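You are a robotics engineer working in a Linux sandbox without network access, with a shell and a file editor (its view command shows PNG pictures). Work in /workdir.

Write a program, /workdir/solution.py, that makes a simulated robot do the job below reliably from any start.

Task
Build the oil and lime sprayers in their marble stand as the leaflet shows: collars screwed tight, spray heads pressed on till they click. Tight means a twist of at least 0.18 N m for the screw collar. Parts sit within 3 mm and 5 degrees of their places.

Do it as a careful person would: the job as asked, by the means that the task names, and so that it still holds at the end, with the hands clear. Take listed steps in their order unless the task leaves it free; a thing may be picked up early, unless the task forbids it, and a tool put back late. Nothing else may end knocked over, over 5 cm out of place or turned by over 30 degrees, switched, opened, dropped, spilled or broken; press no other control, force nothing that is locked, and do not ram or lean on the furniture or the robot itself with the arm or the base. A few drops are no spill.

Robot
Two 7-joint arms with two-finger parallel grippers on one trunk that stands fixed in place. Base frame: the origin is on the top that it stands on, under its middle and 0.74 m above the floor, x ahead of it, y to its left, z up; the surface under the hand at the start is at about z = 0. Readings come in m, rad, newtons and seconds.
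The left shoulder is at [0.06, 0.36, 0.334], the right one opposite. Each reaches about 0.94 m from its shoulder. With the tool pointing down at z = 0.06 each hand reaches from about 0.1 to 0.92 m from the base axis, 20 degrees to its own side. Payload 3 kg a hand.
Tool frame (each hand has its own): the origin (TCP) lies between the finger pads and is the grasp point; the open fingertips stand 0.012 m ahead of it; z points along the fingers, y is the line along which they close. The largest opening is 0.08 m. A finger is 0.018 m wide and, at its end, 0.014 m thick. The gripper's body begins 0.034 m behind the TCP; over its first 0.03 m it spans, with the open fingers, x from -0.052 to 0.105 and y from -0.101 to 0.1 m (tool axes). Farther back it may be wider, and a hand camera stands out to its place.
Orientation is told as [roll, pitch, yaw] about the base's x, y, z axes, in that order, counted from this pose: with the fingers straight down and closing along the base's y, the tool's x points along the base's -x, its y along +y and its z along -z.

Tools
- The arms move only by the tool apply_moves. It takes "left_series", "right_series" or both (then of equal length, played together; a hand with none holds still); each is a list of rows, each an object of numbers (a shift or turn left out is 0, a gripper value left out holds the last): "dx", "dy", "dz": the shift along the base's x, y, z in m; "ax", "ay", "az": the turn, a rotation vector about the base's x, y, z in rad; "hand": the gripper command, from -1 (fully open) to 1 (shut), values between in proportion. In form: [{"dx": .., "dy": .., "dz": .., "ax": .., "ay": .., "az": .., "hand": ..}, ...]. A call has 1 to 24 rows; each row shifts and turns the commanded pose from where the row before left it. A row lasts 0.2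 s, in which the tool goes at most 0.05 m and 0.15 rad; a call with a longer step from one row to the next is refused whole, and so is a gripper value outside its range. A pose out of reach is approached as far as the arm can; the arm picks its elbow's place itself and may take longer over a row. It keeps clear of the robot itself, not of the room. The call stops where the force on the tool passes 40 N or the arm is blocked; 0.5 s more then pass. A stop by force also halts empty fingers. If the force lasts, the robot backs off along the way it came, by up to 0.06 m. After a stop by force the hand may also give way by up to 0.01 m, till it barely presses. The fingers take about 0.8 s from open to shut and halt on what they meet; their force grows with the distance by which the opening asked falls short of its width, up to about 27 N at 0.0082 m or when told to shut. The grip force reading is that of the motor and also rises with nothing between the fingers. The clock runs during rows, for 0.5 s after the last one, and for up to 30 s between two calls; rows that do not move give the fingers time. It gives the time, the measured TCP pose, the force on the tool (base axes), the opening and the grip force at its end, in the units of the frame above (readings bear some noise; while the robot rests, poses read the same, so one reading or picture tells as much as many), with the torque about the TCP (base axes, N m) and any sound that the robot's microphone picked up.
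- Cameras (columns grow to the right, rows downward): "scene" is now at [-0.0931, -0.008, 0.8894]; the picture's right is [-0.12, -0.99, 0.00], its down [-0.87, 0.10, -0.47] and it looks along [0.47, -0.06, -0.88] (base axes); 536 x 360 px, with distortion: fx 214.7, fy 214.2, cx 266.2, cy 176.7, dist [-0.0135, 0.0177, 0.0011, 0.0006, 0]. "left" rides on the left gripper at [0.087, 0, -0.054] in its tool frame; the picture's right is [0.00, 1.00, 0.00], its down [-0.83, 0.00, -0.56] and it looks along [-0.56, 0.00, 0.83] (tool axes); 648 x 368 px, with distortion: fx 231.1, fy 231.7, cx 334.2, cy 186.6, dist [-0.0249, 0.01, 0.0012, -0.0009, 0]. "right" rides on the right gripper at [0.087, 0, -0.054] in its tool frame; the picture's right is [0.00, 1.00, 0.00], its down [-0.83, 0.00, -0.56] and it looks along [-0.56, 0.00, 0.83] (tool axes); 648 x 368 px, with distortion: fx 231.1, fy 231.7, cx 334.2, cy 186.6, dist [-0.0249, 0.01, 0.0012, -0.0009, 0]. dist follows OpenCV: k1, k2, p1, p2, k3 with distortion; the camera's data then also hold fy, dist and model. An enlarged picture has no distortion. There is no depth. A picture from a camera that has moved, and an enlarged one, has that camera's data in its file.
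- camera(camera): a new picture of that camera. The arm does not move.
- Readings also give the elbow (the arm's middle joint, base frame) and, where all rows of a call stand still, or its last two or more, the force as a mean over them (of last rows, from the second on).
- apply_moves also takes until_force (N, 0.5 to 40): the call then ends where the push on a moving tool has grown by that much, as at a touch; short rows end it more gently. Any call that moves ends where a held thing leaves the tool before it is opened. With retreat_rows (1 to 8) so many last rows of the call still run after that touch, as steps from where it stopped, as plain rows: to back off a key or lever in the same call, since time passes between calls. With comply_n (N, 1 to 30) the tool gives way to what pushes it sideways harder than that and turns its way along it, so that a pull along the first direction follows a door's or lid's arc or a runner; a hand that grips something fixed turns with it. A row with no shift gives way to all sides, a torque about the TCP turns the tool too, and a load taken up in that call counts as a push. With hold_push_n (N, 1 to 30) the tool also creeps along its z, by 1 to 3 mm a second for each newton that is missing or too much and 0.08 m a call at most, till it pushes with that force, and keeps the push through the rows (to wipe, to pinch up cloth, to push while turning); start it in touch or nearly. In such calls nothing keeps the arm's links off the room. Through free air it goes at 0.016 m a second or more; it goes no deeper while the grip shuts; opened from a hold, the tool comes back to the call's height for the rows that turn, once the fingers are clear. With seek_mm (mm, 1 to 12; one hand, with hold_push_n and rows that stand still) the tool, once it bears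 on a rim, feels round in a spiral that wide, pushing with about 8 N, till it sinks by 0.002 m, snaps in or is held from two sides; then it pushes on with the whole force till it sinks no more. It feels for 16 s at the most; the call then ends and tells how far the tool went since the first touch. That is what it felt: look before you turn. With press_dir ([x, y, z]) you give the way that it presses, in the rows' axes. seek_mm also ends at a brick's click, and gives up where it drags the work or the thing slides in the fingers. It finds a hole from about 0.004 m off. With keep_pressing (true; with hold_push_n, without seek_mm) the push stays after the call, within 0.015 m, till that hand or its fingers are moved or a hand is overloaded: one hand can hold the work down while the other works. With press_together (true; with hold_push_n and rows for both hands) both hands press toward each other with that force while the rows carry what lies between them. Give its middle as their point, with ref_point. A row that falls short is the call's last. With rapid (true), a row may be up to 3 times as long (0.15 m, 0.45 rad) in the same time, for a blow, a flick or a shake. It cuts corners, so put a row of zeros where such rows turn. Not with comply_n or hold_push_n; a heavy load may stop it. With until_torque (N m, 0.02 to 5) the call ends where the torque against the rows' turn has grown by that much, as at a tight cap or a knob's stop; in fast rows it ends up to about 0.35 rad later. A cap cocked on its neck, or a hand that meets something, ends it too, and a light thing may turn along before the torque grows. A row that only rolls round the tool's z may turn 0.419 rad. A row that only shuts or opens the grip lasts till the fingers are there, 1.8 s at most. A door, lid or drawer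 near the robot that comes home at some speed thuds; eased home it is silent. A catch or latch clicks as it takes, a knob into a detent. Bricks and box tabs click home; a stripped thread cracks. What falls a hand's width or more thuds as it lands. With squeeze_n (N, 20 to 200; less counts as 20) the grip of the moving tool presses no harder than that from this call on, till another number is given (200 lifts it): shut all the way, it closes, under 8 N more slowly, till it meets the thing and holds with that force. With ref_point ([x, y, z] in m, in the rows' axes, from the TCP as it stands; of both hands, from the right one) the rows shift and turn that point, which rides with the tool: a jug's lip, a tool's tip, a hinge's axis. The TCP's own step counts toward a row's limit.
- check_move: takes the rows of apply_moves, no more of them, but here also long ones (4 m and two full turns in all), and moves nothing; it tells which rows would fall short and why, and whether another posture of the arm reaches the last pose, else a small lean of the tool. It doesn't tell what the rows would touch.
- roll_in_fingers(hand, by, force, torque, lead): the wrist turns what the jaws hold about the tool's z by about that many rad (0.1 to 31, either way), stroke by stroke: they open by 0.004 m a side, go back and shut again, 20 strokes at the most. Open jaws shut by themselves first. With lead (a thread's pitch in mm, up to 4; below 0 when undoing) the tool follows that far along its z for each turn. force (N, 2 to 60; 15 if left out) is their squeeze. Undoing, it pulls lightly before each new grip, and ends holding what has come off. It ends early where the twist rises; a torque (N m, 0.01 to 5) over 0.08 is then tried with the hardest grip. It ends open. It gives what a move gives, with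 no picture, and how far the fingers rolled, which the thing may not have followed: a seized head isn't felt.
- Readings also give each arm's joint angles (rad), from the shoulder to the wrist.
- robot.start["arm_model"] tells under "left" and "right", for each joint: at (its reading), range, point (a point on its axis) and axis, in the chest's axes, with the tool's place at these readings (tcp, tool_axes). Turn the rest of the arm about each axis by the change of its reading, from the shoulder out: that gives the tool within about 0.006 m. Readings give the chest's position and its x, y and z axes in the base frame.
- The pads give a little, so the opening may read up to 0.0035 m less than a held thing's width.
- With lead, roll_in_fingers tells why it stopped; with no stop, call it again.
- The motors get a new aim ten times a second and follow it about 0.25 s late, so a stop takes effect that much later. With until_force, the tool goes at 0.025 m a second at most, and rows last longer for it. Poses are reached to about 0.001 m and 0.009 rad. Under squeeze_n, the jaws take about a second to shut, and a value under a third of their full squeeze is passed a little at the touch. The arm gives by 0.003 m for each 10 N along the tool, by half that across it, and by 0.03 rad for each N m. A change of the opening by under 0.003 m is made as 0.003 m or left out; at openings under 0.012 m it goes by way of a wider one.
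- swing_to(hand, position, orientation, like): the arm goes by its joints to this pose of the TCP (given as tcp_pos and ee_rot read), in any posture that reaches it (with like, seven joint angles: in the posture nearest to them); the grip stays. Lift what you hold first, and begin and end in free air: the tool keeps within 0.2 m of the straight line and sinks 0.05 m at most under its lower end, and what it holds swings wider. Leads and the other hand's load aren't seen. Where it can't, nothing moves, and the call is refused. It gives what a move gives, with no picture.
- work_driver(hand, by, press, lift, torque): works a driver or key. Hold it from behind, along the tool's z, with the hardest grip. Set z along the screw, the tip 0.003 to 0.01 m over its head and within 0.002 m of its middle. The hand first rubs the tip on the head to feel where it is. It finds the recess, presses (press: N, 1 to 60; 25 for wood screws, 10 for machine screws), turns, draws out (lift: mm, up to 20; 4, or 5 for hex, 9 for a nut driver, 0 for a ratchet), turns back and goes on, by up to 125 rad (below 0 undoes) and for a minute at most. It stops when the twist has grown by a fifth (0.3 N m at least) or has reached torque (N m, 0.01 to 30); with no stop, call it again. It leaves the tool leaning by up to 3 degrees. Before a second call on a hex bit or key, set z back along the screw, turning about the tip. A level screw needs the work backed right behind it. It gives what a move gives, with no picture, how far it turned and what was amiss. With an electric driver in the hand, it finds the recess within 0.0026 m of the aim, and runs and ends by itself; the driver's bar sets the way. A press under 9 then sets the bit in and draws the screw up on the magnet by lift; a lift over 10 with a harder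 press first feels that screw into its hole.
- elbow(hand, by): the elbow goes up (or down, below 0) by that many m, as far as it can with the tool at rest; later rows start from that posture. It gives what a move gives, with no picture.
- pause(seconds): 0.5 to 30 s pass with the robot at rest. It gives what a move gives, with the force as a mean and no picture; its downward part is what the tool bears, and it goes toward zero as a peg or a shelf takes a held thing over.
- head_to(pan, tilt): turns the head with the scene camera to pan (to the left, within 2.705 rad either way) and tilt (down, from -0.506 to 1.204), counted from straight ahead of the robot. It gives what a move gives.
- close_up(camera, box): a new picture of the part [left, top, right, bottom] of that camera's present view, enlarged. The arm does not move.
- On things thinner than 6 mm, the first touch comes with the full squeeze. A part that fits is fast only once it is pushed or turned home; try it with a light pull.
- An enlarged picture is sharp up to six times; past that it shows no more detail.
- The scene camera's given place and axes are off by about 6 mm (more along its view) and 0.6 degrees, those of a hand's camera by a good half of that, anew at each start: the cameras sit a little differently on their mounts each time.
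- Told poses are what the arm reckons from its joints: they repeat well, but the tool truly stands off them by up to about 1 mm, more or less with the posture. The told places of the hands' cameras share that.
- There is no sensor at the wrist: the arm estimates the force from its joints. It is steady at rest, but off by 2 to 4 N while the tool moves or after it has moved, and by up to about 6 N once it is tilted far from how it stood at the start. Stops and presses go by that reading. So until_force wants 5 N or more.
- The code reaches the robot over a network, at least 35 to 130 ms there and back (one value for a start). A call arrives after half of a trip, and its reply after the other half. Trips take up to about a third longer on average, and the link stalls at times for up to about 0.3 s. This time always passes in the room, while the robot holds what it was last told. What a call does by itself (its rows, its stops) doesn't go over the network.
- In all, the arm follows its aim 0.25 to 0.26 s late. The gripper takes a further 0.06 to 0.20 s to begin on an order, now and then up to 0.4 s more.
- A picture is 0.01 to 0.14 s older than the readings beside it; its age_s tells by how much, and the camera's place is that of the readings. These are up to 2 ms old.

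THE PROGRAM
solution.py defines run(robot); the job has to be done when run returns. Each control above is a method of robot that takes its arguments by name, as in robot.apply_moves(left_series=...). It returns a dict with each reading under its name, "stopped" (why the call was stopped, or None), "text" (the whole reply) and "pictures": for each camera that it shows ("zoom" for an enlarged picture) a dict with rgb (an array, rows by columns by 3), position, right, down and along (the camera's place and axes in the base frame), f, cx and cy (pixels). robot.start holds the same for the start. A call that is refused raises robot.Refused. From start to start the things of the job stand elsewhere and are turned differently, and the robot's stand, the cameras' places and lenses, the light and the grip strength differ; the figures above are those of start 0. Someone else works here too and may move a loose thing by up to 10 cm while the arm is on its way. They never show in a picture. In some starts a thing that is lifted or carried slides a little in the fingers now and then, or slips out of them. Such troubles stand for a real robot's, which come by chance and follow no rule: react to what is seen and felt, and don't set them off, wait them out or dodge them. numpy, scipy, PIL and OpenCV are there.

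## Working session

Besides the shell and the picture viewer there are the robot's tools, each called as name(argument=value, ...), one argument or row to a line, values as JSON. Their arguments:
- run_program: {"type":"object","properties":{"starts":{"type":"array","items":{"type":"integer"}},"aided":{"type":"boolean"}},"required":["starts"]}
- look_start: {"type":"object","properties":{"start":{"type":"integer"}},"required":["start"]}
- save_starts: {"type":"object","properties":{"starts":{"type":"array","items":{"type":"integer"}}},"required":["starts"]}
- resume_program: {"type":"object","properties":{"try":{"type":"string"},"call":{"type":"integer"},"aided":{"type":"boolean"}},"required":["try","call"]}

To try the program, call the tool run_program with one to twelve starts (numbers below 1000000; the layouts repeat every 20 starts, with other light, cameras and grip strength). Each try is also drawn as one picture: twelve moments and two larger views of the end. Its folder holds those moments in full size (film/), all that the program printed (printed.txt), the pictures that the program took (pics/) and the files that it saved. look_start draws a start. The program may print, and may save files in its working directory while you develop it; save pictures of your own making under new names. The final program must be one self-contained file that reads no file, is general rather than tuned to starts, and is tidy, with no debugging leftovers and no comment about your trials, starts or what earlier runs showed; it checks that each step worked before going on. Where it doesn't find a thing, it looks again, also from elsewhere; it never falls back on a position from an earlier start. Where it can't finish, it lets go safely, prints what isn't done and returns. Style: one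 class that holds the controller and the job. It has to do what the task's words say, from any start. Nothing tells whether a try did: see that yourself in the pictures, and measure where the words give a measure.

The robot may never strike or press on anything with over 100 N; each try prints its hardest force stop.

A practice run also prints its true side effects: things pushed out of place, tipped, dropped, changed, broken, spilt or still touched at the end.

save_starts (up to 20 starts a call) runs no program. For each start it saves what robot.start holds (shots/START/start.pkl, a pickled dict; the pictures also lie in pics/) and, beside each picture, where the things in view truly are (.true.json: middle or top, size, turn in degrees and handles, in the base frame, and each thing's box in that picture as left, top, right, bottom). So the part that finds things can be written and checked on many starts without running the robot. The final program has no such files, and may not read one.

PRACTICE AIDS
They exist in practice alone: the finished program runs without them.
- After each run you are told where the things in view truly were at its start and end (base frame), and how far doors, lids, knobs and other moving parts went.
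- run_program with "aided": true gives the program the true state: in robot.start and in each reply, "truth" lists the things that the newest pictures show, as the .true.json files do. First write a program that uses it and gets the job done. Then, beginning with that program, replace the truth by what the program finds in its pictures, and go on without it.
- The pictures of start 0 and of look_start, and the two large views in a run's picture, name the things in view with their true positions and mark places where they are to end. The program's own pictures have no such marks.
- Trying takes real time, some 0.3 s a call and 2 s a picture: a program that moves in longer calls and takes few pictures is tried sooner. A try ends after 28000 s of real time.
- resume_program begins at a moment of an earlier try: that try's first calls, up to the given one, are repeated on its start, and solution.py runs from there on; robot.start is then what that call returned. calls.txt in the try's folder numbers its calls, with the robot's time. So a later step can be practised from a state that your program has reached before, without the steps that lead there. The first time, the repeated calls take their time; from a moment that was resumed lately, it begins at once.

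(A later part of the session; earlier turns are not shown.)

```bash
cd /workdir && cat mot.py dev.py build.py wv.py wm.py sec.sh
```

```text
from vis import *
#>>CONST
SIDES = {'left': 1, 'right': -1}
PLAIN_POSTURE = [-0.19, -0.4, 0.0, 2.0, 0.0, 1.54, -0.19]
ROW_KEYS = ('dx', 'dy', 'dz', 'ax', 'ay', 'az')

# The gripper's body, camera and wrist as round posts, in mm from the TCP: x, y, radius, foot, top.
HAND = ([(0, y, 24, 34, 60) for y in range(-80, 81, 20)] + [(0, y, 33, 60, 100) for y in range(-72, 73, 24)]
        + [(30, 0, 24, 42, 100), (-90, -8, 18, 47, 90), (-90, 8, 18, 47, 90), (-55, 0, 15, 70, 100),
           (0, 0, 50, 100, 125), (0, 0, 85, 125, 200)])
#>>CLASS
class Motion(Vision):
    # ---------------------------------------------------------------- moving

    def act(self, control, **arguments):
        """Give the robot an order, keep its readings and let a held part ride with the hand."""
        reply = getattr(self.robot, control)(**arguments)
        self.now.update(reply)
        if self.held:
            hand, part = self.working, self.held['part']
            part.update(p=self.tcp(hand) + self.attitude(hand) @ self.held['p'], R=self.attitude(hand) @ self.held['R'])
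            part['clicked'] |= 'heard: snap' in reply['text']
        return reply

    def tcp(self, hand):
        return np.array(self.now[hand + '_tcp_pos'])

    def attitude(self, hand):
        """The hand's axes: those of the base when it points down with its camera towards the robot."""
        return Rotation.from_euler('xyz', self.now[hand + '_ee_rot']).as_matrix()

    def opening(self, hand):
        return self.now[hand + '_gripper_width']

    @staticmethod
    def from_shoulder(hand, point):
        """Level distance and bearing of a point from the arm's shoulder."""
        ray = complex(point[0] - 0.06, point[1] - 0.36 * SIDES[hand])
        return abs(ray), np.angle(ray)

    def yaw(self, hand):
        """The hand's yaw, counted on through whole turns as the wrist is wound."""
        rough = self.from_shoulder(hand, self.tcp(hand))[1] + SIDES[hand] * self.now[hand + '_joint angles'][6]
        return rough + wrap(self.now[hand + '_ee_rot'][2] - rough)

    def winding(self, hand, point, yaw):
        """That yaw counted so that the wrist stays in range, and how far the wrist is from mid range."""
        middle = self.from_shoulder(hand, point)[1] - SIDES[hand] * np.pi / 4
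        return middle + wrap(yaw - middle), abs(wrap(yaw - middle))

    @staticmethod
    def row(*values):
        return dict(zip(ROW_KEYS, map(float, values)))

    def play(self, hand, rows, **options):
        """Run any number of rows; the reply is that of the last call made."""
        for first in range(0, len(rows), 24):
            reply = self.act('apply_moves', **{hand + '_series': rows[first:first + 24]}, **options)
            if reply['stopped']:
                break
        return reply

    def move(self, hand, point, yaw=None, width=None, step=0.04):
        """Go straight to a point and yaw, leaning as is set; tells whether the hand got there."""
        start, first_yaw = self.tcp(hand), self.yaw(hand)
        shift, spin = np.asarray(point) - start, 0.0 if yaw is None else yaw - first_yaw
        first_lean = Rotation.from_matrix(turn(-first_yaw) @ self.attitude(hand)).as_rotvec()
        tip = [0, self.lean, 0] - first_lean
        count = int(np.ceil(max(np.linalg.norm(shift) / step, (abs(spin) + np.linalg.norm(tip)) / 0.135, 1)))
        pace = np.ones(count) if count <= 2 else np.r_[0.3, 0.7, np.ones(count - 2), 0.7, 0.3]
        done = np.r_[0, np.cumsum(pace) / pace.sum()]
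        poses = [Rotation.from_rotvec([0, 0, first_yaw + spin * t]) * Rotation.from_rotvec(first_lean + tip * t)
                 for t in done]
        rows = [self.row(*shift * (done[k + 1] - done[k]), *(poses[k + 1] * poses[k].inv()).as_rotvec())
                for k in range(len(pace))]
        if width is not None:
            rows[0]['hand'] = 1 - width / 0.04
        reply = self.play(hand, rows + [{}])
        return (not reply['stopped'] and np.linalg.norm(self.tcp(hand) - point) < 0.004
                and abs(self.yaw(hand) - first_yaw - spin) < 0.05)

    def settle(self, hand, point, yaw):
        """Go to a pose and trim away what the arm misses it by."""
        for _ in range(4):
            arrived = self.move(hand, point, yaw, step=0.02)
            miss = np.linalg.norm((self.tcp(hand) - point)[:2])
            if not arrived or (miss < 0.0004 and abs(self.yaw(hand) - yaw) < 0.01):
                break
        return arrived

    def rise(self, hand, height, step=0.04):
        point = self.tcp(hand)
        return point[2] >= height - 0.003 or self.move(hand, [*point[:2], height], step=step)

    def lower(self, hand, drop, force, step=0.004):
        """Go straight down by that much, or till the hand meets that force."""
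        count = max(1, int(np.ceil(drop / step)))
        return self.play(hand, [self.row(0, 0, -drop / count)] * count, until_force=force)

    def jaws(self, hand, width):
        self.play(hand, [{'hand': 1 - width / 0.04}])

    def elbow_out(self, hand):
        """How far turning the hand has wrung the upper arm from its plain posture."""
        return abs(self.now[hand + '_joint angles'][2])

    def park(self, hand):
        """Take the hand up and aside, and give the arm its plain posture."""
        side = SIDES[hand]
        place = [0.48, 0.44 * side, 0.52]
        self.rise(hand, 0.34 if self.tcp(hand)[0] > 0.42 else 0.25)
        self.move(hand, place, 0.0)
        if self.elbow_out(hand) > 0.3:
            self.act('swing_to', hand=hand, position=place, orientation=[0, self.lean, 0], like=PLAIN_POSTURE)

    def use(self, hand):
        """Give the work area to this hand, or with None to neither."""
        if self.working not in (None, hand):
            self.lean = 0.0
            self.park(self.working)
        self.working = hand

    def reaches(self, hand, point, yaw, lean=0.0):
        """Whether the arm can go over a point and come down to it."""
        above = np.r_[point[:2], max(0.22, point[2])]
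        rows = [self.row(*(above - self.tcp(hand)), 0, 0, yaw - self.yaw(hand)),
                self.row(0, 0, 0, *turn(yaw)[:, 1] * (lean - self.now[hand + '_ee_rot'][1])),
                self.row(*(point - above))]
        return 'fall short' not in self.robot.check_move(**{hand + '_series': rows})['text']

    def clearance(self, point, axes, opening, things):
        """The level gap that a hand with these axes keeps from the things on its way down to a point."""
        fingers = [(x, side * (opening / 2 / MM + out), *post) for side in (-1, 1)
                   for x, out, *post in ((-3, 7.5, 7.5, -12, 12), (3, 7.5, 7.5, -12, 12), (0, 16, 13, 12, 34))]
        discs = np.array([(x, y, z, radius) for x, y, radius, foot, top in HAND + fingers
                          for z in range(foot, top + 1, 12)]) * MM
        places = point + discs[:, :3] @ axes.T
        lowest = places[:, 2] - discs[:, 3] * np.linalg.norm(axes[2, :2]) - 0.001
        if lowest.min() < 0.004:
            return -1.0
        return self.gap(np.c_[places[:, :2], discs[:, 3], lowest, np.ones(len(discs))], things)

    def hand_shape(self, hand):
        """The fingers as a thing that hides others."""
        inner = self.opening(hand) / 2 / MM
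        solids = [(0, side * (inner + out), 11, half, 1, foot, top)
                  for side in (-1, 1) for out, half, foot, top in ((7, 9, -13.5, 8), (16, 14, 8, 45))]
        return dict(kind='hand', p=self.tcp(hand), R=self.attitude(hand), faces=self.faces(solids))

    def look(self, camera, point, radius):
        """An enlarged picture of what lies within that radius of a point."""
        first = self.robot.start['pictures'][camera]
        place, axes = np.array(first['position']), np.c_[first['right'], first['down'], first['along']]
        if camera in SIDES:
            spin = self.attitude(camera) @ Rotation.from_euler('xyz', self.robot.start[camera + '_ee_rot']).as_matrix().T
            place, axes = self.tcp(camera) + spin @ (place - self.robot.start[camera + '_tcp_pos']), spin @ axes
        local = (np.asarray(point) - place) @ axes
        full = np.array(first['rgb'].shape[1::-1]) / 2
        half = full * np.clip(first['f'] * radius / max(local[2], 0.01) / full[1], 1 / 6, 1)
        middle = np.clip([first['cx'], first['cy']] + first['f'] * local[:2] / max(local[2], 0.01), half, 2 * full - half)
        box = [int(round(v)) for v in (*(middle - half), *(middle + half))]
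        picture = self.act('close_up', camera=camera, box=box)['pictures']['zoom']
        return self.make_view(camera, picture, [self.hand_shape(camera)] if camera in SIDES else [])
import pickle, time, traceback
np.set_printoptions(precision=1, suppress=True, linewidth=200)
class Dev(Sprayers):
    def __init__(s, robot):
        s.logf = open('log.txt', 'w'); s.n = 0; s.stack = []; s.truth = []; s.part = None
        Sprayers.__init__(s, robot)
    def log(s, *a):
        print('%6.1f' % s.now['clock'], ' ' * len(s.stack) + ' '.join(map(str, a)), file=s.logf, flush=True)
    def alarm(s, *a):
        s.log('!!', *a); print('%.0f' % s.now['clock'], s.part and s.part['kind'], *a[:1], end='; ')
    def act(s, control, **k):
        r = Sprayers.act(s, control, **k)
        x = [l for l in r['text'].split('\n') if not l.startswith(('left', 'right', 'chest', 'head pan', 'clock', 'stops so'))]
        if control in ('close_up', 'camera'): s.truth = r.get('truth') or []
        elif x: s.log('msg', control, [l[:75] for l in x], 'F', np.array(r[(s.working or 'left') + '_contact_force']))
        return r
    def true(s, t):
        nm = {'bottle': {'yellow': 'oil', 'green': 'lime'}.get(t['colour']), 'head': t['colour']}.get(t['kind'], '')
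        c = [u for u in s.truth if u['name'].endswith(t['kind']) and nm in u['name']]
        if not c: return None
        return min(c, key=lambda u: np.linalg.norm(np.subtract(u['centre'][:2], t['p'][:2])))
    def err(s, t):
        u = s.true(t); base = '%s/%s at %s %.0fdeg m%.2f' % (t['kind'], (t['colour'] or '-')[0], t['p'] * 1e3, np.degrees(s.heading(t)), t['match'])
        if not u: return base
        per = {'head': 360}.get(t['kind'], SHAPES[t['kind']]['period'])
        e = (t['p'] - [*u['centre'][:2], u['foot_top_z'][0]]) * 1e3
        return base + ' ERR %s %s%s' % (e, '%.1f' % wrap(np.degrees(s.heading(t)) - u['yaw'], per) if per else '', ' TILT %s' % u['tilt'] if u['tilt'] else '')
    def look(s, camera, point, radius):
        v = Sprayers.look(s, camera, point, radius); s.n += 1
        pic = s.now['pictures']['zoom']; st = {k: x for k, x in s.now.items() if k not in ('pictures', 'text', 'truth', 'arm_model')}
        name = '%03d_%s_%s' % (s.n, s.stack[-1] if s.stack[-1] != 'close_look' else s.stack[-2] + 'C', s.part['kind'] if s.part else camera)
        W = [dict(t, on=None, target=t is s.part, onidx=next((i for i, u in enumerate(s.world) if u is t['on']), None)) for t in s.world]
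        pickle.dump(dict(pic={k: x for k, x in pic.items() if k != 'rgb'}, png=cv2.imencode('.png', pic['rgb'])[1], st=st, truth=s.truth, camera=camera,
                         world=W, mounts={k: m.copy() for k, m in s.mounts.items()}, blockers=v['blockers']), open('w' + name + '.pkl', 'wb'))
        s.log('look', name); return v
    def update(s, t, found):
        Sprayers.update(s, t, found); s.log('upd', s.err(t))
    def locate(s, t, *a, **k):
        ok = Sprayers.locate(s, t, *a, **k)
        if not ok: s.log('NOT LOCATED', s.err(t), a[1:])
        return ok
    def move(s, hand, point, *a, **k):
        ok = Sprayers.move(s, hand, point, *a, **k)
        if not ok: s.log('SHORT', hand, np.array(point) * 1e3, s.tcp(hand) * 1e3, a, '%.2f' % s.yaw(hand))
        return ok
    def park(s, hand):
        q = s.elbow_out(hand); Sprayers.park(s, hand); s.log('park', hand, '%.2f %.2f' % (q, s.elbow_out(hand)))
    def install(s, part):
        s.part = part; s.log('====', part['kind'], part['colour']); return Sprayers.install(s, part)
def _wrap(name):
    def f(s, *a, **k):
        s.stack.append(name)
        try: r = getattr(Sprayers, name)(s, *a, **k)
        finally: s.stack.pop()
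        if name in ('close_look', 'overviews', 'target'): return r
        if name == 'plan': s.log('plan %(hand)s %(yaw).2f lean %(lean).2f h %(height).4f' % r); return r
        extra = s.err(s.part) if name in ('check_grip', 'read_nozzle', 'inspect') else ''
        if name in ('check_grip', 'grasp') and s.held: extra += ' held %s w %.1f' % (s.held['p'] * 1e3, s.opening(s.working) * 1e3)
        if name in ('insert', 'screw', 'press'): extra = 'foot %s' % (s.part['p'] * 1e3)
        if name == 'calibrate': extra = 'mount %s %s' % (s.mounts[a[0]][:3] * 1e3, np.degrees(s.mounts[a[0]][3:])); s.log(name, r * 1e3, extra); return r
        (s.alarm if r is False or r is np.False_ else s.log)(name, r if name != 'grasp' else '', extra)
        return r
    setattr(Dev, name, f)
for _n in ('survey search calibrate look_round close_look read_nozzle plan grasp check_grip carry target insert screw press inspect make_room draw_tray make_fast ' + globals().get('EXTRA', '')).split(): _wrap(_n)
def run(robot):
    d = Dev(robot)
    try: d.build()
    except Exception as e:
        traceback.print_exc(file=d.logf); d.logf.flush(); print('EXC', repr(e)[:200])
"""python3 build.py job.py [dev.py] -> solution.py (one class; dev file appended as is)"""
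import re,sys
vis=open('vis.py').read(); head,body=vis.split('class Vision:\n')
body=body[body.index('    # ------'):]
consts='';bodies=[]
for f in ('mot.py',sys.argv[1]):
    s=open(f).read(); consts+=s.split('#>>CONST\n')[1].split('#>>CLASS\n')[0]
    bodies.append(s.split('#>>CLASS\n')[1].split(':\n',1)[1])
job=open(sys.argv[1]).read(); doc=job[:job.index('from mot')]
init,rest=bodies[1].split('    # ------',1) ; rest='    # ------'+rest
i=head.index('\n\ndef turn')
out=doc+head[:i]+'\n'+consts+head[i:]+'class Sprayers:\n'+init+body+'\n'+bodies[0]+'\n'+rest
if len(sys.argv)>2: out+='\n\n'+open(sys.argv[2]).read()
open('solution.py','w').write(out); compile(out,'solution.py','exec'); print(len(out.split('\n')),'lines')
"""offline: load w*.pkl -> (controller with world, view, target); CLI: montage with overlays"""
import glob,sys,pickle,importlib,types,os,time
import numpy as np,cv2
from mont import mont
from tv import draw
import job
from job import *
np.set_printoptions(precision=1,suppress=True,linewidth=200)
_J=job.J(types.SimpleNamespace(start={}))
def load(f):
    d=pickle.load(open(f,'rb')); J=job.J.__new__(job.J); J.shapes=_J.shapes; J.mounts=d['mounts']; J.now=d['st']; J.world=d['world']; J.held=None; J.lean=0.0; J.working=d['camera']; J.truth=d['truth']
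    for t in J.world: t.setdefault('refuted',[]); t['on']=None if t['onidx'] is None else J.world[t['onidx']]
    J.leaflet,J.stand,J.holder=J.world[2:5]; J.trays=J.world[5:7]; J.parts={(t['kind'],t['colour']):t for t in J.world[7:]}
    v=J.make_view(d['camera'],dict(d['pic'],rgb=cv2.imdecode(d['png'],1)),[J.hand_shape(d['camera'])] if d['camera']!='scene' else [])
    return J,v,next((t for t in J.world if t['target']),None)
def true(J,t):
    nm={'bottle':{'yellow':'oil','green':'lime'}.get(t['colour']),'head':t['colour']}.get(t['kind'],'')
    c=[u for u in J.truth if u['name'].endswith(t['kind']) and nm in u['name']]
    if not c: return None
    u=min(c,key=lambda u:np.linalg.norm(np.subtract(u['centre'][:2],t['p'][:2])))
    return dict(t,p=np.array([*u['centre'][:2],u['foot_top_z'][0]]),R=turn(np.radians(u['yaw'])),tilt=u['tilt'])
def show(f,z=1,plain=False):
    J,v,t=load(f); im=draw(J,v,[],z=z)
    if not plain:
        for u in J.world:
            if u['match'] and u['kind']!='arm base': draw(J,v,[u],[o for o in J.world if o['match'] and o is not u],z=z,img=im,col=(255,0,0) if u is t else (0,0,255))
    cv2.putText(im,f.split('/')[-2][4:]+' '+f.split('/')[-1][:-4],(3,14),0,0.5,(255,0,255),1); return im
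if __name__=='__main__':
    cols=int(sys.argv[1]); w=int(sys.argv[2]); d=glob.glob('runs/'+sys.argv[3]+'*')[0]
    fs=[glob.glob(f'{d}/w{int(n):03d}_*')[0] for n in sys.argv[4:]]
    mont([show(f,w/648,os.environ.get('PLAIN')) for f in fs],'my/m.png',cols,w,int(w*372/648))
def first_truth(d,name):
    for f in sorted(glob.glob(d+'/w*.pkl')):
        for u in pickle.load(open(f,'rb'))['truth']:
            if u['name']==name: return u
"""python3 wm.py cols width run:n run:n ... (PLAIN=1 no overlay)"""
from wv import *
cols=int(sys.argv[1]); w=int(sys.argv[2])
fs=[]
for a in sys.argv[3:]:
    r,ns=a.split(':'); d=sorted(glob.glob('runs/*'+r))[-1]
    fs+=[glob.glob(f'{d}/w{int(n):03d}_*')[0] for n in ns.split(',')]
mont([show(f,w/648,os.environ.get('PLAIN')) for f in fs],'my/m.png',cols,w,int(w*372/648))
#!/bin/bash
# sec.sh run from to : log lines between sim times
awk -v a=$2 -v b=$3 '$1+0>=a && $1+0<=b' runs/$1*/log.txt | grep -v " look [0-9]" | grep -v -E "upd (tray|holder)" | sed -E 's/apply_moves //; s/the force on the tool changed by.*'"'"'/force/; s/ +/ /g' | cut -c1-${4:-150}
```

```bash
cd /workdir && sed -n 1,290p job.py
```

```text
"""Builds the oil and lime sprayers in their marble stand.

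Things are found by laying wire models of them on the edges in the pictures: first roughly with
the scene camera, then closely with the hand cameras, whose mounts are measured on the stand.
The parts go in as the leaflet shows: bottles, pumps, collars, spray heads. Each step is checked
by feel and by sight, and is done over where it did not work.
"""
from mot import *
#>>CONST

# In the leaflet's order. grip: the TCP's height over the part's foot; opening: of the jaws round
# it; width: their reading on it. Heights of its foot over the table: entry, where it first meets
# the sprayer; seat, where it rests in it; home, where it ends.
PARTS = {
    'bottle': dict(height=0.104, grip=0.076, opening=0.062, width=0.0439, entry=0.030, seat=0.008, home=0.008),
    'pump': dict(height=0.122, grip=0.110, opening=0.030, width=0.0119, entry=0.112, seat=0.018, home=0.018),
    'collar': dict(height=0.016, grip=0.0145, opening=0.042, width=0.0325, entry=0.140, seat=0.110, home=0.101),
    'head': dict(height=0.018, grip=0.015, opening=0.032, width=0.0182, entry=0.140, seat=0.1313, home=0.130),
}
SPRAYERS = {'yellow': ('oil', -0.037), 'green': ('lime', 0.037)}  # colour: name, pocket along the stand
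TRAY_FLOOR = 0.004
TRAY_SIZE = np.array([0.09, 0.1])  # half length, half width
# Ways to take a flat part, the plainest first: the hand's lean, and how much higher it grips.
WAYS = ((0.0, 0.0), (0.2, 0.002), (-0.2, 0.002), (0.0, 0.008), (0.38, 0.004), (-0.38, 0.004))
CARRY = 0.17  # a foot at this height clears everything on the trays and in the stand
WORK_AREA = np.array([0.31, 0.0, 0.05])
TIGHT = (0.35, 0.35, 0.35, 0.3, 0.27)  # N m asked of a collar in turn: well over 0.18, as the reading is rough

# The share of its outline that a picture must confirm for a thing to count as found.
FOUND = {'leaflet': 0.45, 'stand': 0.48, 'holder': 0.45, 'tray': 0.45,
         'bottle': 0.38, 'pump': 0.25, 'collar': 0.5, 'head': 0.48}
#>>CLASS
class J(Motion):
    """The controller and the job."""

    def __init__(self, robot):
        self.robot, self.now = robot, dict(robot.start)
        self.working, self.held, self.lean = None, None, 0.0
        self.shapes = {kind: self.build_shape(spec) for kind, spec in SHAPES.items()}
        self.mounts = {camera: np.zeros(6) for camera in ('left', 'right', 'scene')}
        self.leaflet = self.thing('leaflet', [0, 0, 0], -np.pi / 2)
        self.stand = self.thing('stand', [0, 0, 0])
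        self.holder = self.thing('holder', [0, 0, TRAY_FLOOR])
        self.trays = [self.thing('tray', [0, 0, 0]) for _ in range(2)]
        self.parts = {(kind, colour): self.thing(kind, [0, 0, TRAY_FLOOR], colour=colour)
                      for kind in PARTS for colour in SPRAYERS}
        bases = [dict(self.thing('arm base', [0.06, 0.36 * side, 0]), match=1.0) for side in SIDES.values()]
        self.world = [*bases, self.leaflet, self.stand, self.holder, *self.trays, *self.parts.values()]

    # ---------------------------------------------------------------- finding

    def others(self, thing):
        """The things whose places are known, but for this one and what it carries."""
        return [t for t in self.world if t['match'] and t is not thing and t['on'] is not thing]

    def riders(self, thing):
        return [t for t in self.world if t['on'] is thing]

    def update(self, thing, found):
        """Take a new pose for a thing; what it carries goes along."""
        spin = found['R'] @ thing['R'].T
        for rider in self.riders(thing):
            rider.update(p=found['p'] + spin @ (rider['p'] - thing['p']), R=spin @ rider['R'])
        thing.update(p=found['p'], R=found['R'], match=found['match'])

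    def tray_under(self, point):
        for tray in self.trays:
            if tray['match'] and (np.abs((point - tray['p']) @ tray['R'])[:2] < TRAY_SIZE).all():
                return tray

    def doubt(self, thing):
        """What speaks against a place that a wide search has turned up."""
        astray = thing['kind'] in PARTS and not self.tray_under(thing['p'])
        return 0.2 * (astray + sum(np.linalg.norm(thing['p'] - place) < 0.02 for place in thing['refuted']))

    def locate(self, thing, view, span, swing=0.1, guess=None):
        """Look for an upright thing within span and swing of where it is thought to be."""
        shape, others, is_wide = self.shapes[thing['kind']], self.others(thing), np.max(span) > 0.03
        guess = dict(thing, p=np.array(thing['p'] if guess is None else guess), R=turn(self.heading(thing)), match=0.0)
        spread = [0.004, 0.004, 0, 0, 0, 0.05 if shape['period'] else 0]
        screens, count = (others, 6) if is_wide else (others + self.riders(thing), 2)
        fits = []
        for trial in self.candidates(view, guess, np.ones(2) * span, swing, screens, count):
            spin = trial['R'] @ thing['R'].T
            riders = [dict(t, p=trial['p'] + spin @ (t['p'] - thing['p']), R=spin @ t['R']) for t in self.riders(thing)]
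            rough = self.fit(trial, [view], spread, others + riders)
            reach = 1.5 * shape['grain']
            fits += [rough, self.refine(rough, view, [(-reach, reach)] * 2 + [(0, 0)], spread, others + riders)]
        trust = lambda found: found['match'] - is_wide * self.doubt(found)
        best = max(fits, key=trust, default=guess)
        if trust(best) < FOUND[thing['kind']]:
            return False
        if is_wide and thing['kind'] in PARTS:
            best['p'][2] = TRAY_FLOOR if self.tray_under(best['p']) else 0.0
        self.update(thing, best)
        if is_wide:
            self.locate(thing, view, min(0.03, 8 * shape['grain']), 0.05)
        return True

    def overviews(self):
        """Pictures of the whole work area, first from the head and then from each hand."""
        self.use(None)
        yield self.look('scene', WORK_AREA, 0.27)
        for y in (0.22, -0.22):
            yield self.look('scene', WORK_AREA + [0, y, 0], 0.17)
        for hand, side in SIDES.items():
            self.use(hand)
            for y in (0.0, -0.2 * side):
                self.move(hand, [0.28, y, 0.32], self.winding(hand, [0.28, y], 0.0)[0])
                yield self.look(hand, [0.3, y, 0], 0.3)

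    def search(self, things):
        """Find things wherever they are in the work area."""
        for thing in things:
            thing['match'] = 0.0
        for view in self.overviews():
            for thing in things:
                if not thing['match']:
                    self.locate(thing, view, (0.2, 0.44), np.pi, [*WORK_AREA[:2], thing['p'][2]])
            if all(thing['match'] for thing in things):
                return
        missing = sorted({thing['kind'] for thing in things if not thing['match']})
        raise RuntimeError('could not find: ' + ', '.join(missing))

    def survey(self):
        """Find everything, and learn how the cameras sit on their mounts."""
        for hand in SIDES:
            self.park(hand)
        view = self.look('scene', WORK_AREA + [0.1, 0, 0.05], 0.42)
        self.locate(self.leaflet, view, (0.14, 0.25), 0.7, [0.55, 0, 0])
        parts = lambda kind: [self.parts[kind, colour] for colour in SPRAYERS]
        self.search([self.stand, self.holder, *self.trays, *parts('bottle'), *parts('collar'), *parts('head')])
        for pump, x in zip(parts('pump'), (-0.036, 0.036)):
            pump.update(p=self.holder['p'] + self.holder['R'] @ [x, 0, 0.009], match=self.holder['match'], on=self.holder)
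        error = self.calibrate('left')
        self.mounts['scene'][:3] += error @ view['axes']
        for thing in self.others(self.stand):
            if thing['kind'] != 'arm base':
                thing['p'] = thing['p'] + error
        self.calibrate('right')

    def calibrate(self, hand):
        """Fit a hand camera's mount to views of the stand; gives how far the stand was from its estimate."""
        for _ in range(3):
            self.use(hand)
            self.mounts[hand] = np.zeros(6)
            distance, bearing = self.from_shoulder(hand, self.stand['p'])
            middle = self.stand['p'] + turn(bearing)[:, 0] * max(0.0, 0.33 - distance)
            others, views, fits = self.others(self.stand), [], []
            for aside, height, yaw in ((0.04, 0.26, 0), (-0.04, 0.2, 0), (0, 0.155, 0), (0, 0.155, 1.5), (0, 0.155, -1.5)):
                self.move(hand, middle + [0, aside * SIDES[hand], height], yaw * SIDES[hand], width=0.08)
                views.append(self.look(hand, self.stand['p'], 0.1))
                fits += [self.fit(trial, views[-1:], [0.004, 0.004, 0.004, 0.02, 0.02, 0.05], others)
                         for trial in self.candidates(views[-1], self.stand, (0.022, 0.022), 0.06, others, 1)]
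            if len(fits) == len(views):
                stand = self.fit(self.reconcile(views, fits), views, [0.003, 0.003, 0, 0, 0, 0.03], others,
                                 mount_spread=[0.002] * 3 + [0.006] * 3)
                checks = [self.fit(stand, [view], [0.0005] * 3 + [0] * 3, others, reaches=(0.4,)) for view in views]
                if all(check['match'] > 0.55 for check in checks):
                    error = stand['p'] - self.stand['p']
                    self.update(self.stand, stand)
                    return error
            self.mounts[hand] = np.zeros(6)
            self.search([self.stand])
        raise RuntimeError(f'could not measure the {hand} camera on the stand')

    def reconcile(self, views, fits):
        """Set the camera's mount so that one upright stand explains the fits of all views; gives that stand."""
        camera, points = views[0]['camera'], self.shapes['stand']['points'][::20]
        seen = [self.project(view, points @ fit['R'].T + fit['p']) for view, fit in zip(views, fits)]

        def misses(x):
            placed = points @ turn(x[8]).T + [x[6], x[7], 0]
            rows = [0.2 * (self.project(view, placed, x[:6]) - pixels).ravel() for view, pixels in zip(views, seen)]
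            return np.concatenate([*rows, x[:3] / 0.004, x[3:6] / 0.008])

        first = np.r_[np.zeros(6), self.stand['p'][:2], self.heading(self.stand)]
        x = least_squares(misses, first, loss='soft_l1', x_scale=0.01).x
        self.mounts[camera] = x[:6]
        return self.thing('stand', [x[6], x[7], 0], x[8])

    def look_round(self, hand, thing):
        """Bring a thing and its neighbours up to date from above; tells whether it was near its old place."""
        anchor, before = thing['on'] or thing, thing['p'].copy()
        view = self.look(hand, thing['p'] * [1, 1, 0.5], 0.15)
        if not (self.locate(anchor, view, 0.015) or self.locate(anchor, view, 0.11, np.pi)):
            anchor['refuted'].append(anchor['p'])
            self.search([anchor])
            return False
        for other in self.others(anchor):
            near = np.linalg.norm((other['p'] - thing['p'])[:2]) < 0.16
            if near and not other['on'] and other['kind'] not in ('leaflet', 'arm base') and not self.is_held(other):
                spread = [0.004, 0.004, 0, 0, 0, 0.03 if self.shapes[other['kind']]['period'] else 0]
                found = self.fit(other, [view], spread, self.others(other) + self.riders(other))
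                if found['match'] > FOUND[other['kind']]:
                    self.update(other, found)
                elif self.in_plain_sight(view, other):
                    self.locate(other, view, 0.11, np.pi)
        return np.linalg.norm(thing['p'] - before) < 0.015

    def in_plain_sight(self, view, thing):
        whole = len(self.outline(view, thing)[0])
        pixels = self.outline(view, thing, self.others(thing) + view['blockers'])[1]
        return self.inside(view, pixels).sum() > 0.7 * whole

    def close_look(self, hand, part):
        """A picture of what shows of a part from above."""
        height = PARTS[part['kind']]['height']
        depth, radius = {'bottle': (0.045, 0.06), 'pump': (0.02, 0.035)}.get(part['kind'], (0.009, 0.03))
        return self.look(hand, part['p'] + part['R'][:, 2] * (height - depth), radius)

    def read_nozzle(self, hand, head, height):
        """Look at a head from one side after another, till its nozzle has been seen from near its front."""
        yaw = self.yaw(hand)
        for _ in range(5):
            self.move(hand, [*head['p'][:2], height], self.winding(hand, head['p'], yaw)[0])
            view = self.close_look(hand, head)
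            if not self.locate(head, view, 0.008):
                return False
            angle = self.nozzle_turn(view, head)
            if angle is None:
                yaw += 2.1
                continue
            head['R'] = turn(angle) @ head['R']
            yaw = self.heading(head) + np.pi / 2
            if abs(wrap(yaw - self.yaw(hand))) < 0.9:
                return True
        return angle is not None

    # ---------------------------------------------------------------- taking a part

    def pocket(self, part):
        return self.stand['p'] + self.stand['R'] @ [SPRAYERS[part['colour']][1], 0, 0]

    def is_held(self, part):
        return bool(self.held) and self.held['part'] is part

    def is_seated(self, part):
        return (np.linalg.norm((part['p'] - self.pocket(part))[:2]) < 0.003
                and part['p'][2] < PARTS[part['kind']]['seat'] + 0.002)

    def grips(self, hand, part, source, goal, lean):
        """Pairs of yaws to take a part with and to set it in with, the roomiest and handiest first."""
        kind, own, wanted = part['kind'], self.heading(part), self.heading(self.stand)
        opening, others = PARTS[kind]['opening'], self.others(part)

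        def rate(point, yaw):
            yaw, winding = self.winding(hand, point, yaw)
            room = self.clearance(point, turn(yaw, lean), opening, others)
            return yaw, room, 100 * max(0.0, 0.015 - room) + 10 * max(0.0, winding - 2.5)

        options = []
        quarters = [rate(goal, wanted + k * np.pi / 2) for k in range(4)]
        for offset in np.radians(np.arange(0, 360, 90 if kind == 'bottle' else 5)):
            take, room, cost = rate(source, own + offset)
            if kind == 'head':
                cost += 0.5 * abs(wrap(offset - np.pi / 2)) + (abs(np.sin(offset)) < 0.6)
            elif kind == 'pump':
                cost += 0.5 * abs(np.cos(take - self.heading(self.holder)))
            for put, put_room, put_cost in [rate(goal, wanted + offset)] if kind == 'head' else quarters:
                if kind != 'head':
                    put_cost += 0.3 * (1 + np.cos(put - wanted) * np.sign(SPRAYERS[part['colour']][1]))
                if min(room, put_room) > 0.001:
                    effort = 0.1 * abs(put - take) + 0.05 * abs(take - self.yaw(hand))
                    options.append((cost + put_cost + effort, take, put))
        return [(take, put) for _, take, put in sorted(options)]

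    def hands_for(self, *points):
        """The hands that may reach all the points, the handier one first."""
        spans = {hand: np.array([self.from_shoulder(hand, point)[0] for point in points]) for hand in SIDES}
        strain = lambda hand: (3 * np.maximum(0, 0.335 - spans[hand]).sum() + np.maximum(0, spans[hand] - 0.7).sum()
                               + 0.01 * (hand != self.working))
        return [hand for hand in sorted(SIDES, key=strain) if 0.26 < spans[hand].min() and spans[hand].max() < 0.86]

    def make_ready(self, hand):
        """Give this hand the work area, with its arm in a posture that leaves it free to turn."""
        self.use(hand)
        if self.elbow_out(hand) > 1.0:
            self.park(hand)

    def plan(self, part):
        """Choose a grip: the hand, its yaw and lean, its height on the part, and its yaw against the stand later."""
        spec = PARTS[part['kind']]
        for lean, higher in WAYS if part['kind'] in ('collar', 'head') else WAYS[:1]:
            height = spec['grip'] + higher
            source, goal = part['p'] + [0, 0, height], self.pocket(part) + [0, 0, spec['home'] + height]
            for hand in self.hands_for(source, goal):
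                reaches = functools.cache(lambda at_goal, yaw: self.reaches(hand, goal if at_goal else source, yaw, lean))
                for number, (take, put) in enumerate(self.grips(hand, part, source, goal, lean)):
                    if number == 0:
```

```bash
cd /workdir && sed -n 290,570p job.py
```

```text
                    if number == 0:
                        self.make_ready(hand)
                    if reaches(False, take) and reaches(True, put):
                        return dict(hand=hand, yaw=take, lean=lean, height=height, twist=put - self.heading(self.stand))
        if self.make_room(part):
            return self.plan(part)
        raise RuntimeError(f"no hand can get at the {part['kind']}")

    def rim_grips(self, tray, shift):
        """Places and yaws to pinch a tray's rim with, that have room before and after a shift; the best first."""
        load = [thing for thing in self.others(tray) if self.tray_under(thing['p']) is tray]
        fixed = [thing for thing in self.others(tray) if not any(thing is rider for rider in load)]
        options = []
        for x, y in AROUND:
            for along in np.arange(-0.06, 0.061, 0.01):
                point = tray['p'] + tray['R'] @ np.r_[(TRAY_SIZE - 0.004) * [x, y] + along * np.array([y, x]), 0.018]
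                for yaw in self.heading(tray) + abs(x) * np.pi / 2 + np.array([0, np.pi]):
                    room = min(self.clearance(point, turn(yaw), 0.022, load + fixed),
                               self.clearance(point + shift, turn(yaw), 0.022, fixed))
                    if room > 0.003:
                        options.append((abs(along) - 5 * min(room, 0.02), *point, yaw))
        return [(np.array(point), yaw) for _, *point, yaw in sorted(options)], load

    def make_room(self, part):
        """Draw the tray of a part that is hemmed in a little away from the nearer arm's base; once for a tray."""
        tray = self.tray_under(part['p'])
        if not tray or tray.get('drawn'):
            return False
        tray['drawn'] = True
        away = turn(self.from_shoulder('left' if part['p'][1] > 0 else 'right', part['p'])[1])[:, 0]
        rim = self.shapes['tray']['points'] @ tray['R'].T + tray['p']
        neighbours = [thing for thing in self.others(tray) if thing['p'][2] == 0]
        for shift in np.outer([0.04, 0.033, 0.026, 0.02], away):
            if self.gap(np.c_[(rim + shift)[:, :2], np.tile([0.004, 0, 0.013], (len(rim), 1))], neighbours) < 0:
                continue
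            options, load = self.rim_grips(tray, shift)
            for point, yaw in options:
                for hand in self.hands_for(point, point + shift):
                    self.make_ready(hand)
                    yaw = self.winding(hand, point, yaw)[0]
                    if self.reaches(hand, point, yaw) and self.reaches(hand, point + shift, yaw):
                        return self.draw_tray(hand, tray, load, point, yaw, shift)
        return False

    def draw_tray(self, hand, tray, load, point, yaw, shift):
        """Pinch a tray's rim and slide the tray with its load; tells whether it went."""
        before = tray['p'].copy()
        self.hover(hand, point, yaw, 0.022)
        self.locate(tray, self.look(hand, tray['p'], 0.16), 0.015)
        point, before = point + tray['p'] - before, tray['p'].copy()
        if self.settle(hand, point + [0, 0, 0.025], yaw) and not self.lower(hand, 0.025, 8)['stopped']:
            self.jaws(hand, 0)
            if self.opening(hand) > 0.002:
                self.play(hand, [self.row(*shift / 12)] * 12, until_force=20)
            self.jaws(hand, 0.022)
        gone = (self.tcp(hand) - point) * [1, 1, 0]
        self.rise(hand, 0.21)
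        for thing in [tray, *load]:
            thing['p'] = thing['p'] + gone
        self.look_round(hand, tray)
        return np.linalg.norm(tray['p'] - before) > 0.01

    def hover(self, hand, point, yaw, width=None, lean=0.0):
        """Go over a point at a height that clears everything."""
        height = max(0.21, point[2] + 0.09)
        self.rise(hand, 0.21)
        self.lean = lean
        return self.move(hand, [*point[:2], height], yaw, width)

    def grasp(self, part):
        """Find a part afresh and close a hand on it; gives that hand."""
        spec = PARTS[part['kind']]
        top = lambda: part['p'] + [0, 0, spec['height']]
        for _ in range(8):
            hand, yaw = itemgetter('hand', 'yaw')(self.plan(part))
            self.hover(hand, top(), yaw, spec['opening'])
            if not self.look_round(hand, part):
                continue
            if part['kind'] == 'head' and not self.read_nozzle(hand, part, max(0.16, top()[2] + 0.04)):
                continue
            grip = self.plan(part)
            hand, yaw, before = grip['hand'], grip['yaw'], self.heading(part)
            self.hover(hand, top(), yaw, spec['opening'], grip['lean'])
            self.move(hand, top() + [0, 0, 0.035], yaw)
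            if not self.locate(part, self.close_look(hand, part), 0.004, 0.05):
                continue
            if not self.settle(hand, top() + [0, 0, 0.018], yaw + wrap(self.heading(part) - before)):
                continue
            if self.lower(hand, self.tcp(hand)[2] - part['p'][2] - grip['height'], 8)['stopped']:
                continue
            self.jaws(hand, 0)
            if abs(self.opening(hand) - spec['width']) < 0.0025:
                self.held = dict(grip, part=part, source=part['p'].copy())
                self.take_hold(hand, part)
                return hand
            self.jaws(hand, spec['opening'])
        raise RuntimeError(f"could not take hold of the {part['kind']}")

    def take_hold(self, hand, part):
        """Note how the part lies in the hand."""
        axes = self.attitude(hand)
        self.held.update(p=(part['p'] - self.tcp(hand)) @ axes, R=axes.T @ part['R'])
        part['on'] = None

    def still_holds(self, hand, part):
        return self.opening(hand) > PARTS[part['kind']]['width'] - 0.003

    def check_grip(self, hand, part):
        """See how the part lies in the fingers now, for it may have slid; tells whether it is there."""
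        if not self.still_holds(hand, part):
            return False
        view, axes, others = self.close_look(hand, part), turn(self.yaw(hand)), self.others(part)
        spread = [0.002, 0.0015, 0.004, 0, 0, 0.02 if part['kind'] == 'bottle' else 0]
        best = self.refine(part, view, [(-0.006, 0.006), (-0.0025, 0.0025), (-0.01, 0.004)], spread, others, axes)
        if best['match'] > FOUND[part['kind']]:
            angle = self.nozzle_turn(view, best) if part['kind'] == 'head' else None
            part.update(best, R=best['R'] @ turn(angle or 0.0))
            self.take_hold(hand, part)
        return True

    def release(self, hand, part):
        self.jaws(hand, min(PARTS[part['kind']]['opening'], PARTS[part['kind']]['width'] + 0.014))
        self.held = None

    def give_up_grip(self, hand, part):
        """The part has slipped out: it is next looked for under the hand, on what it was lifted from."""
        source = self.held['source']
        self.held = None
        part['p'] = np.r_[self.tcp(hand)[:2], source[2]]

    # ---------------------------------------------------------------- setting it in

    def carry(self, hand, part):
        """Bring the held part over its pocket, following the stand if that is moved."""
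        height = CARRY + self.held['height']
        self.rise(hand, height, step=0.02)
        for _ in range(5):
            if not self.check_grip(hand, part):
                return False
            place = self.pocket(part) + [0, 0, PARTS[part['kind']]['home'] + self.held['height']]
            yaw = self.winding(hand, place, self.heading(self.stand) + self.held['twist'])[0]
            if self.elbow_out(hand) > 0.3 and not self.reaches(hand, place, yaw, self.lean):
                self.park(hand)
            self.move(hand, [*place[:2], height], yaw, step=0.03)
            if not self.still_holds(hand, part):
                return False
            if self.find_stand(hand, 0.006, 0.05) and np.linalg.norm((self.pocket(part) - self.tcp(hand))[:2]) < 0.008:
                return self.check_grip(hand, part)
        raise RuntimeError('could not bring a part over the stand')

    def find_stand(self, hand, span, swing):
        """Bring the stand's place up to date; tells whether it was near the old one."""
        view = self.look(hand, self.stand['p'] + [0, 0, 0.02], 0.1)
        return self.locate(self.stand, view, span, swing) or self.look_round(hand, self.stand)

    def align(self, hand, part, foot):
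        """Move the hand so that the held part stands upright on that point, turned as the stand wants it."""
        period = {'bottle': np.pi / 2, 'head': 2 * np.pi}.get(part['kind'])
        yaw = self.yaw(hand) + (wrap(self.heading(self.stand) - self.heading(part), period) if period else 0.0)
        return self.settle(hand, foot - turn(yaw, self.lean) @ self.held['p'], yaw)

    def target(self, hand, part):
        """The axis that the held part must go down on: that of the pocket, or of the pump that stands in it."""
        if part['kind'] in ('bottle', 'pump'):
            return self.pocket(part)[:2]
        pump = self.parts['pump', part['colour']]
        self.align(hand, part, [*pump['p'][:2], 0.152])
        view = self.look(hand, pump['p'] + [0, 0, 0.105], 0.028)
        found = self.refine(pump, view, [(-0.003, 0.003)] * 2 + [(0, 0)], [0.001, 0.001, 0, 0, 0, 0], self.others(pump))
        if found['match'] > FOUND['pump']:
            self.update(pump, found)
        return pump['p'][:2]

    def insert(self, hand, part):
        """Lower the held part onto its seat, feeling for the way if it catches; tells whether it got there."""
        spec = PARTS[part['kind']]
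        if not self.align(hand, part, [*self.target(hand, part), spec['entry'] + 0.005]):
            return False
        touched = self.lower(hand, part['p'][2] - spec['seat'] + 0.006, 7, step=0.005)['stopped']
        if part['p'][2] > spec['seat'] + 0.002 and self.still_holds(hand, part):
            self.play(hand, [{}] * 3, hold_push_n=10, seek_mm=3, press_dir=[0, 0, -1])
        return bool(touched) and part['p'][2] < spec['seat'] + 0.002 and self.still_holds(hand, part)

    def make_fast(self, hand, part):
        """Screw or press the seated part home, if it needs that and lies square in the hand; tells whether it is fast."""
        fasten = {'collar': self.screw, 'head': self.press}.get(part['kind'])
        is_square = not self.lean and np.linalg.norm(self.held['p'] + [0, 0, PARTS[part['kind']]['grip']]) < 0.003
        return fasten is None or (is_square and fasten(hand, part))

    def screw(self, hand, collar):
        """Turn the collar down till the twist reaches the torque asked for."""
        for torque in TIGHT:
            reply = self.act('roll_in_fingers', hand=hand, by=24, force=60, torque=torque, lead=3)
            if 'torque asked' in reply['text']:
                return True
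        return False

    def press(self, hand, head):
        """Turn the head's nozzle to the front and press the head on till it clicks."""
        self.align(hand, head, head['p'])
        for force in (22, 26, 30):
            if not head['clicked']:
                self.play(hand, [{}] * 10, hold_push_n=force)
        return head['clicked']

    def inspect(self, hand, part):
        """Look at a part that was let go over its pocket; tells whether it sits where it should."""
        spec = PARTS[part['kind']]
        height = max(0.165, spec['home'] + spec['height'] + 0.04)
        spread = [0.001, 0.001, 0.008, 0, 0, 0.02 if part['kind'] == 'bottle' else 0]
        self.rise(hand, height, step=0.02)
        self.lean = 0.0
        for aside in (0.0, 1.6, 1.6):
            self.move(hand, [*part['p'][:2], height], self.winding(hand, part['p'], self.yaw(hand) + aside)[0], 0.08)
            part['on'] = self.stand
            self.find_stand(hand, 0.012, 0.25)
            part['p'] = self.pocket(part) + [0, 0, spec['home']]
            found = self.refine(part, self.close_look(hand, part), [(-0.002, 0.002)] * 2 + [(-0.002, 0.022)],
                                spread, self.others(part))
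            if found['match'] > FOUND[part['kind']]:
                break
        else:
            raise RuntimeError(f"the {part['kind']} isn't seen in its place")
        self.update(part, found)
        if part['p'][2] > spec['home'] + 0.002:
            return False
        part['p'][2] = spec['home']
        return part['kind'] != 'head' or (self.read_nozzle(hand, part, height)
                                          and abs(wrap(self.heading(part) - self.heading(self.stand))) < 0.05)

    # ---------------------------------------------------------------- the job

    def install(self, part):
        """Take a part, set it in, make it fast and look that it is so; else try again."""
        for _ in range(6):
            hand = self.grasp(part)
            seated = self.is_seated(part)
            for _ in range(3):
                if not seated and self.still_holds(hand, part) and self.carry(hand, part):
                    seated = self.insert(hand, part)
            if not self.still_holds(hand, part):
                self.give_up_grip(hand, part)
                continue
            if not seated:
                break
            fast = self.make_fast(hand, part)
            self.release(hand, part)
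            if self.inspect(hand, part) and fast:
                return
        raise RuntimeError(f"the {part['kind']} would not go home")

    def stand_down(self):
        """Put back what is still held, and take the hands away."""
        if self.held:
            hand, part, source, height = itemgetter('hand', 'part', 'source', 'height')(self.held)
            self.rise(hand, CARRY + height, step=0.02)
            self.move(hand, [*source[:2], CARRY + height], self.held['yaw'], step=0.03)
            self.lower(hand, part['p'][2] - source[2] + 0.003, 7, step=0.005)
            self.release(hand, part)
        self.use(None)

    def build(self):
        steps = list(self.parts)
        try:
            self.survey()
            for colour in SPRAYERS:
                self.plan(self.parts['collar', colour])  # makes room, if need be, while the stand is still empty
            while steps:
                self.install(self.parts[steps[0]])
                steps.pop(0)
        except (RuntimeError, self.robot.Refused) as trouble:
            print(f'Stopped: {trouble}.')
            print('Not done: ' + ', '.join(f'{SPRAYERS[colour][0]} {kind}' for kind, colour in steps) + '.')
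        self.stand_down()


def run(robot):
    Sprayers(robot).build()
```

```bash
cd /workdir && PLAIN=1 python3 wm.py 3 520 029_start55:61,62 029_start44:71 029_start59:74,75 && ls runs/029_start55/ | sed -n 60,100p | tr '\n' ' '; grep -n "head" runs/029_start55/log.txt | cut -c1-170 | head -40
```

```text
w053_look_round_collar.pkl w054_graspC_collar.pkl w055_check_gripC_collar.pkl w056_carry_collar.pkl w057_check_gripC_collar.pkl w058_target_collar.pkl w059_inspect_collar.pkl w060_inspectC_collar.pkl w061_look_round_head.pkl w062_read_nozzleC_head.pkl w063_look_round_head.pkl w064_search_head.pkl w065_search_head.pkl w066_look_round_head.pkl w067_search_head.pkl w068_search_head.pkl w069_search_head.pkl w070_search_head.pkl w071_search_head.pkl w072_search_head.pkl w073_search_head.pkl 23:   7.2   upd head/y at [268.2 183.3   4. ] 0deg m0.60 ERR [-8.8 -1.7  0. ] 90.0
24:   7.2   upd head/y at [268.3 183.3   4. ] 0deg m0.60 ERR [-8.7 -1.7  0. ] 90.0
25:   7.2   upd head/g at [268.7 263.5   4. ] 0deg m0.58 ERR [-8.3 -1.5  0. ] 90.0
26:   7.2   upd head/g at [268.7 263.5   4. ] 0deg m0.57 ERR [-8.3 -1.5  0. ] 90.0
54:  80.0   upd head/y at [276.6 184.1   4. ] 0deg m0.69 ERR [-0.4 -0.9  0. ] 90.0
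55:  80.0   upd head/g at [277.2 264.3   4. ] 0deg m0.63 ERR [ 0.2 -0.7  0. ] 90.0
83: 112.9   upd head/y at [277.  184.5   4. ] 0deg m0.62 ERR [-0.  -0.5  0. ] 90.0
84: 112.9   upd head/g at [277.3 264.6   4. ] 0deg m0.66 ERR [ 0.3 -0.4  0. ] 90.0
238: 491.1 ==== head yellow
241: 507.8   look 061_look_round_head
242: 507.8   upd head/y at [277.8 177.5   4. ] 0deg m0.52 ERR [ 0.8 -7.5  0. ] 90.0
244: 507.8   upd head/g at [277.4 264.4   4. ] 0deg m0.67 ERR [ 0.4 -0.6  0. ] 90.0
246: 509.2    look 062_read_nozzleC_head
247: 509.2   NOT LOCATED head/y at [277.8 177.5   4. ] 0deg m0.52 ERR [ 0.8 -7.5  0. ] 90.0 (0.008,)
248: 509.2  !! read_nozzle False head/y at [277.8 177.5   4. ] 0deg m0.52 ERR [ 0.8 -7.5  0. ] 90.0
250: 511.6   look 063_look_round_head
251: 511.6   NOT LOCATED head/y at [277.8 177.5   4. ] 0deg m0.52 ERR [ 0.8 -7.5  0. ] 90.0 (0.015,)
252: 511.6   NOT LOCATED head/y at [277.8 177.5   4. ] 0deg m0.52 ERR [ 0.8 -7.5  0. ] 90.0 (0.11, 3.141592653589793)
254: 517.7    look 064_search_head
255: 517.7    NOT LOCATED head/y at [277.8 177.5   4. ] 0deg m0.00 ERR [ 0.8 -7.5  0. ] 90.0 ((0.2, 0.44), 3.141592653589793, [np.float64(0.31), np.float64(0.0), np.float
256: 517.7    look 065_search_head
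257: 517.7    upd head/y at [277.2 186.3   4. ] 0deg m0.74 ERR [0.2 1.3 0. ] 90.0
258: 517.7    upd head/y at [277.2 186.3   4. ] 0deg m0.74 ERR [0.2 1.3 0. ] 90.0
262: 523.1   look 066_look_round_head
263: 523.1   NOT LOCATED head/y at [277.2 186.3   4. ] 0deg m0.74 ERR [0.2 1.3 0. ] 90.0 (0.015,)
264: 523.1   NOT LOCATED head/y at [277.2 186.3   4. ] 0deg m0.74 ERR [0.2 1.3 0. ] 90.0 (0.11, 3.141592653589793)
266: 529.3    look 067_search_head
267: 529.3    NOT LOCATED head/y at [277.2 186.3   4. ] 0deg m0.00 ERR [0.2 1.3 0. ] 90.0 ((0.2, 0.44), 3.141592653589793, [np.float64(0.31), np.float64(0.0), np.float64(
268: 529.3    look 068_search_head
269: 529.3    NOT LOCATED head/y at [277.2 186.3   4. ] 0deg m0.00 ERR [0.2 1.3 0. ] 90.0 ((0.2, 0.44), 3.141592653589793, [np.float64(0.31), np.float64(0.0), np.float64(
270: 529.3    look 069_search_head
271: 529.3    NOT LOCATED head/y at [277.2 186.3   4. ] 0deg m0.00 ERR [0.2 1.3 0. ] 90.0 ((0.2, 0.44), 3.141592653589793, [np.float64(0.31), np.float64(0.0), np.float64(
272: 533.6    look 070_search_head
273: 533.6    NOT LOCATED head/y at [277.2 186.3   4. ] 0deg m0.00 ERR [0.2 1.3 0. ] 90.0 ((0.2, 0.44), 3.141592653589793, [np.float64(0.31), np.float64(0.0), np.float64(
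274: 536.0    look 071_search_head
275: 536.0    NOT LOCATED head/y at [277.2 186.3   4. ] 0deg m0.00 ERR [0.2 1.3 0. ] 90.0 ((0.2, 0.44), 3.141592653589793, [np.float64(0.31), np.float64(0.0), np.float64(
277: 544.8    look 072_search_head
278: 544.8    NOT LOCATED head/y at [277.2 186.3   4. ] 0deg m0.00 ERR [0.2 1.3 0. ] 90.0 ((0.2, 0.44), 3.141592653589793, [np.float64(0.31), np.float64(0.0), np.float64(
279: 547.1    look 073_search_head
280: 547.1    NOT LOCATED head/y at [277.2 186.3   4. ] 0deg m0.00 ERR [0.2 1.3 0. ] 90.0 ((0.2, 0.44), 3.141592653589793, [np.float64(0.31), np.float64(0.0), np.float64(
```

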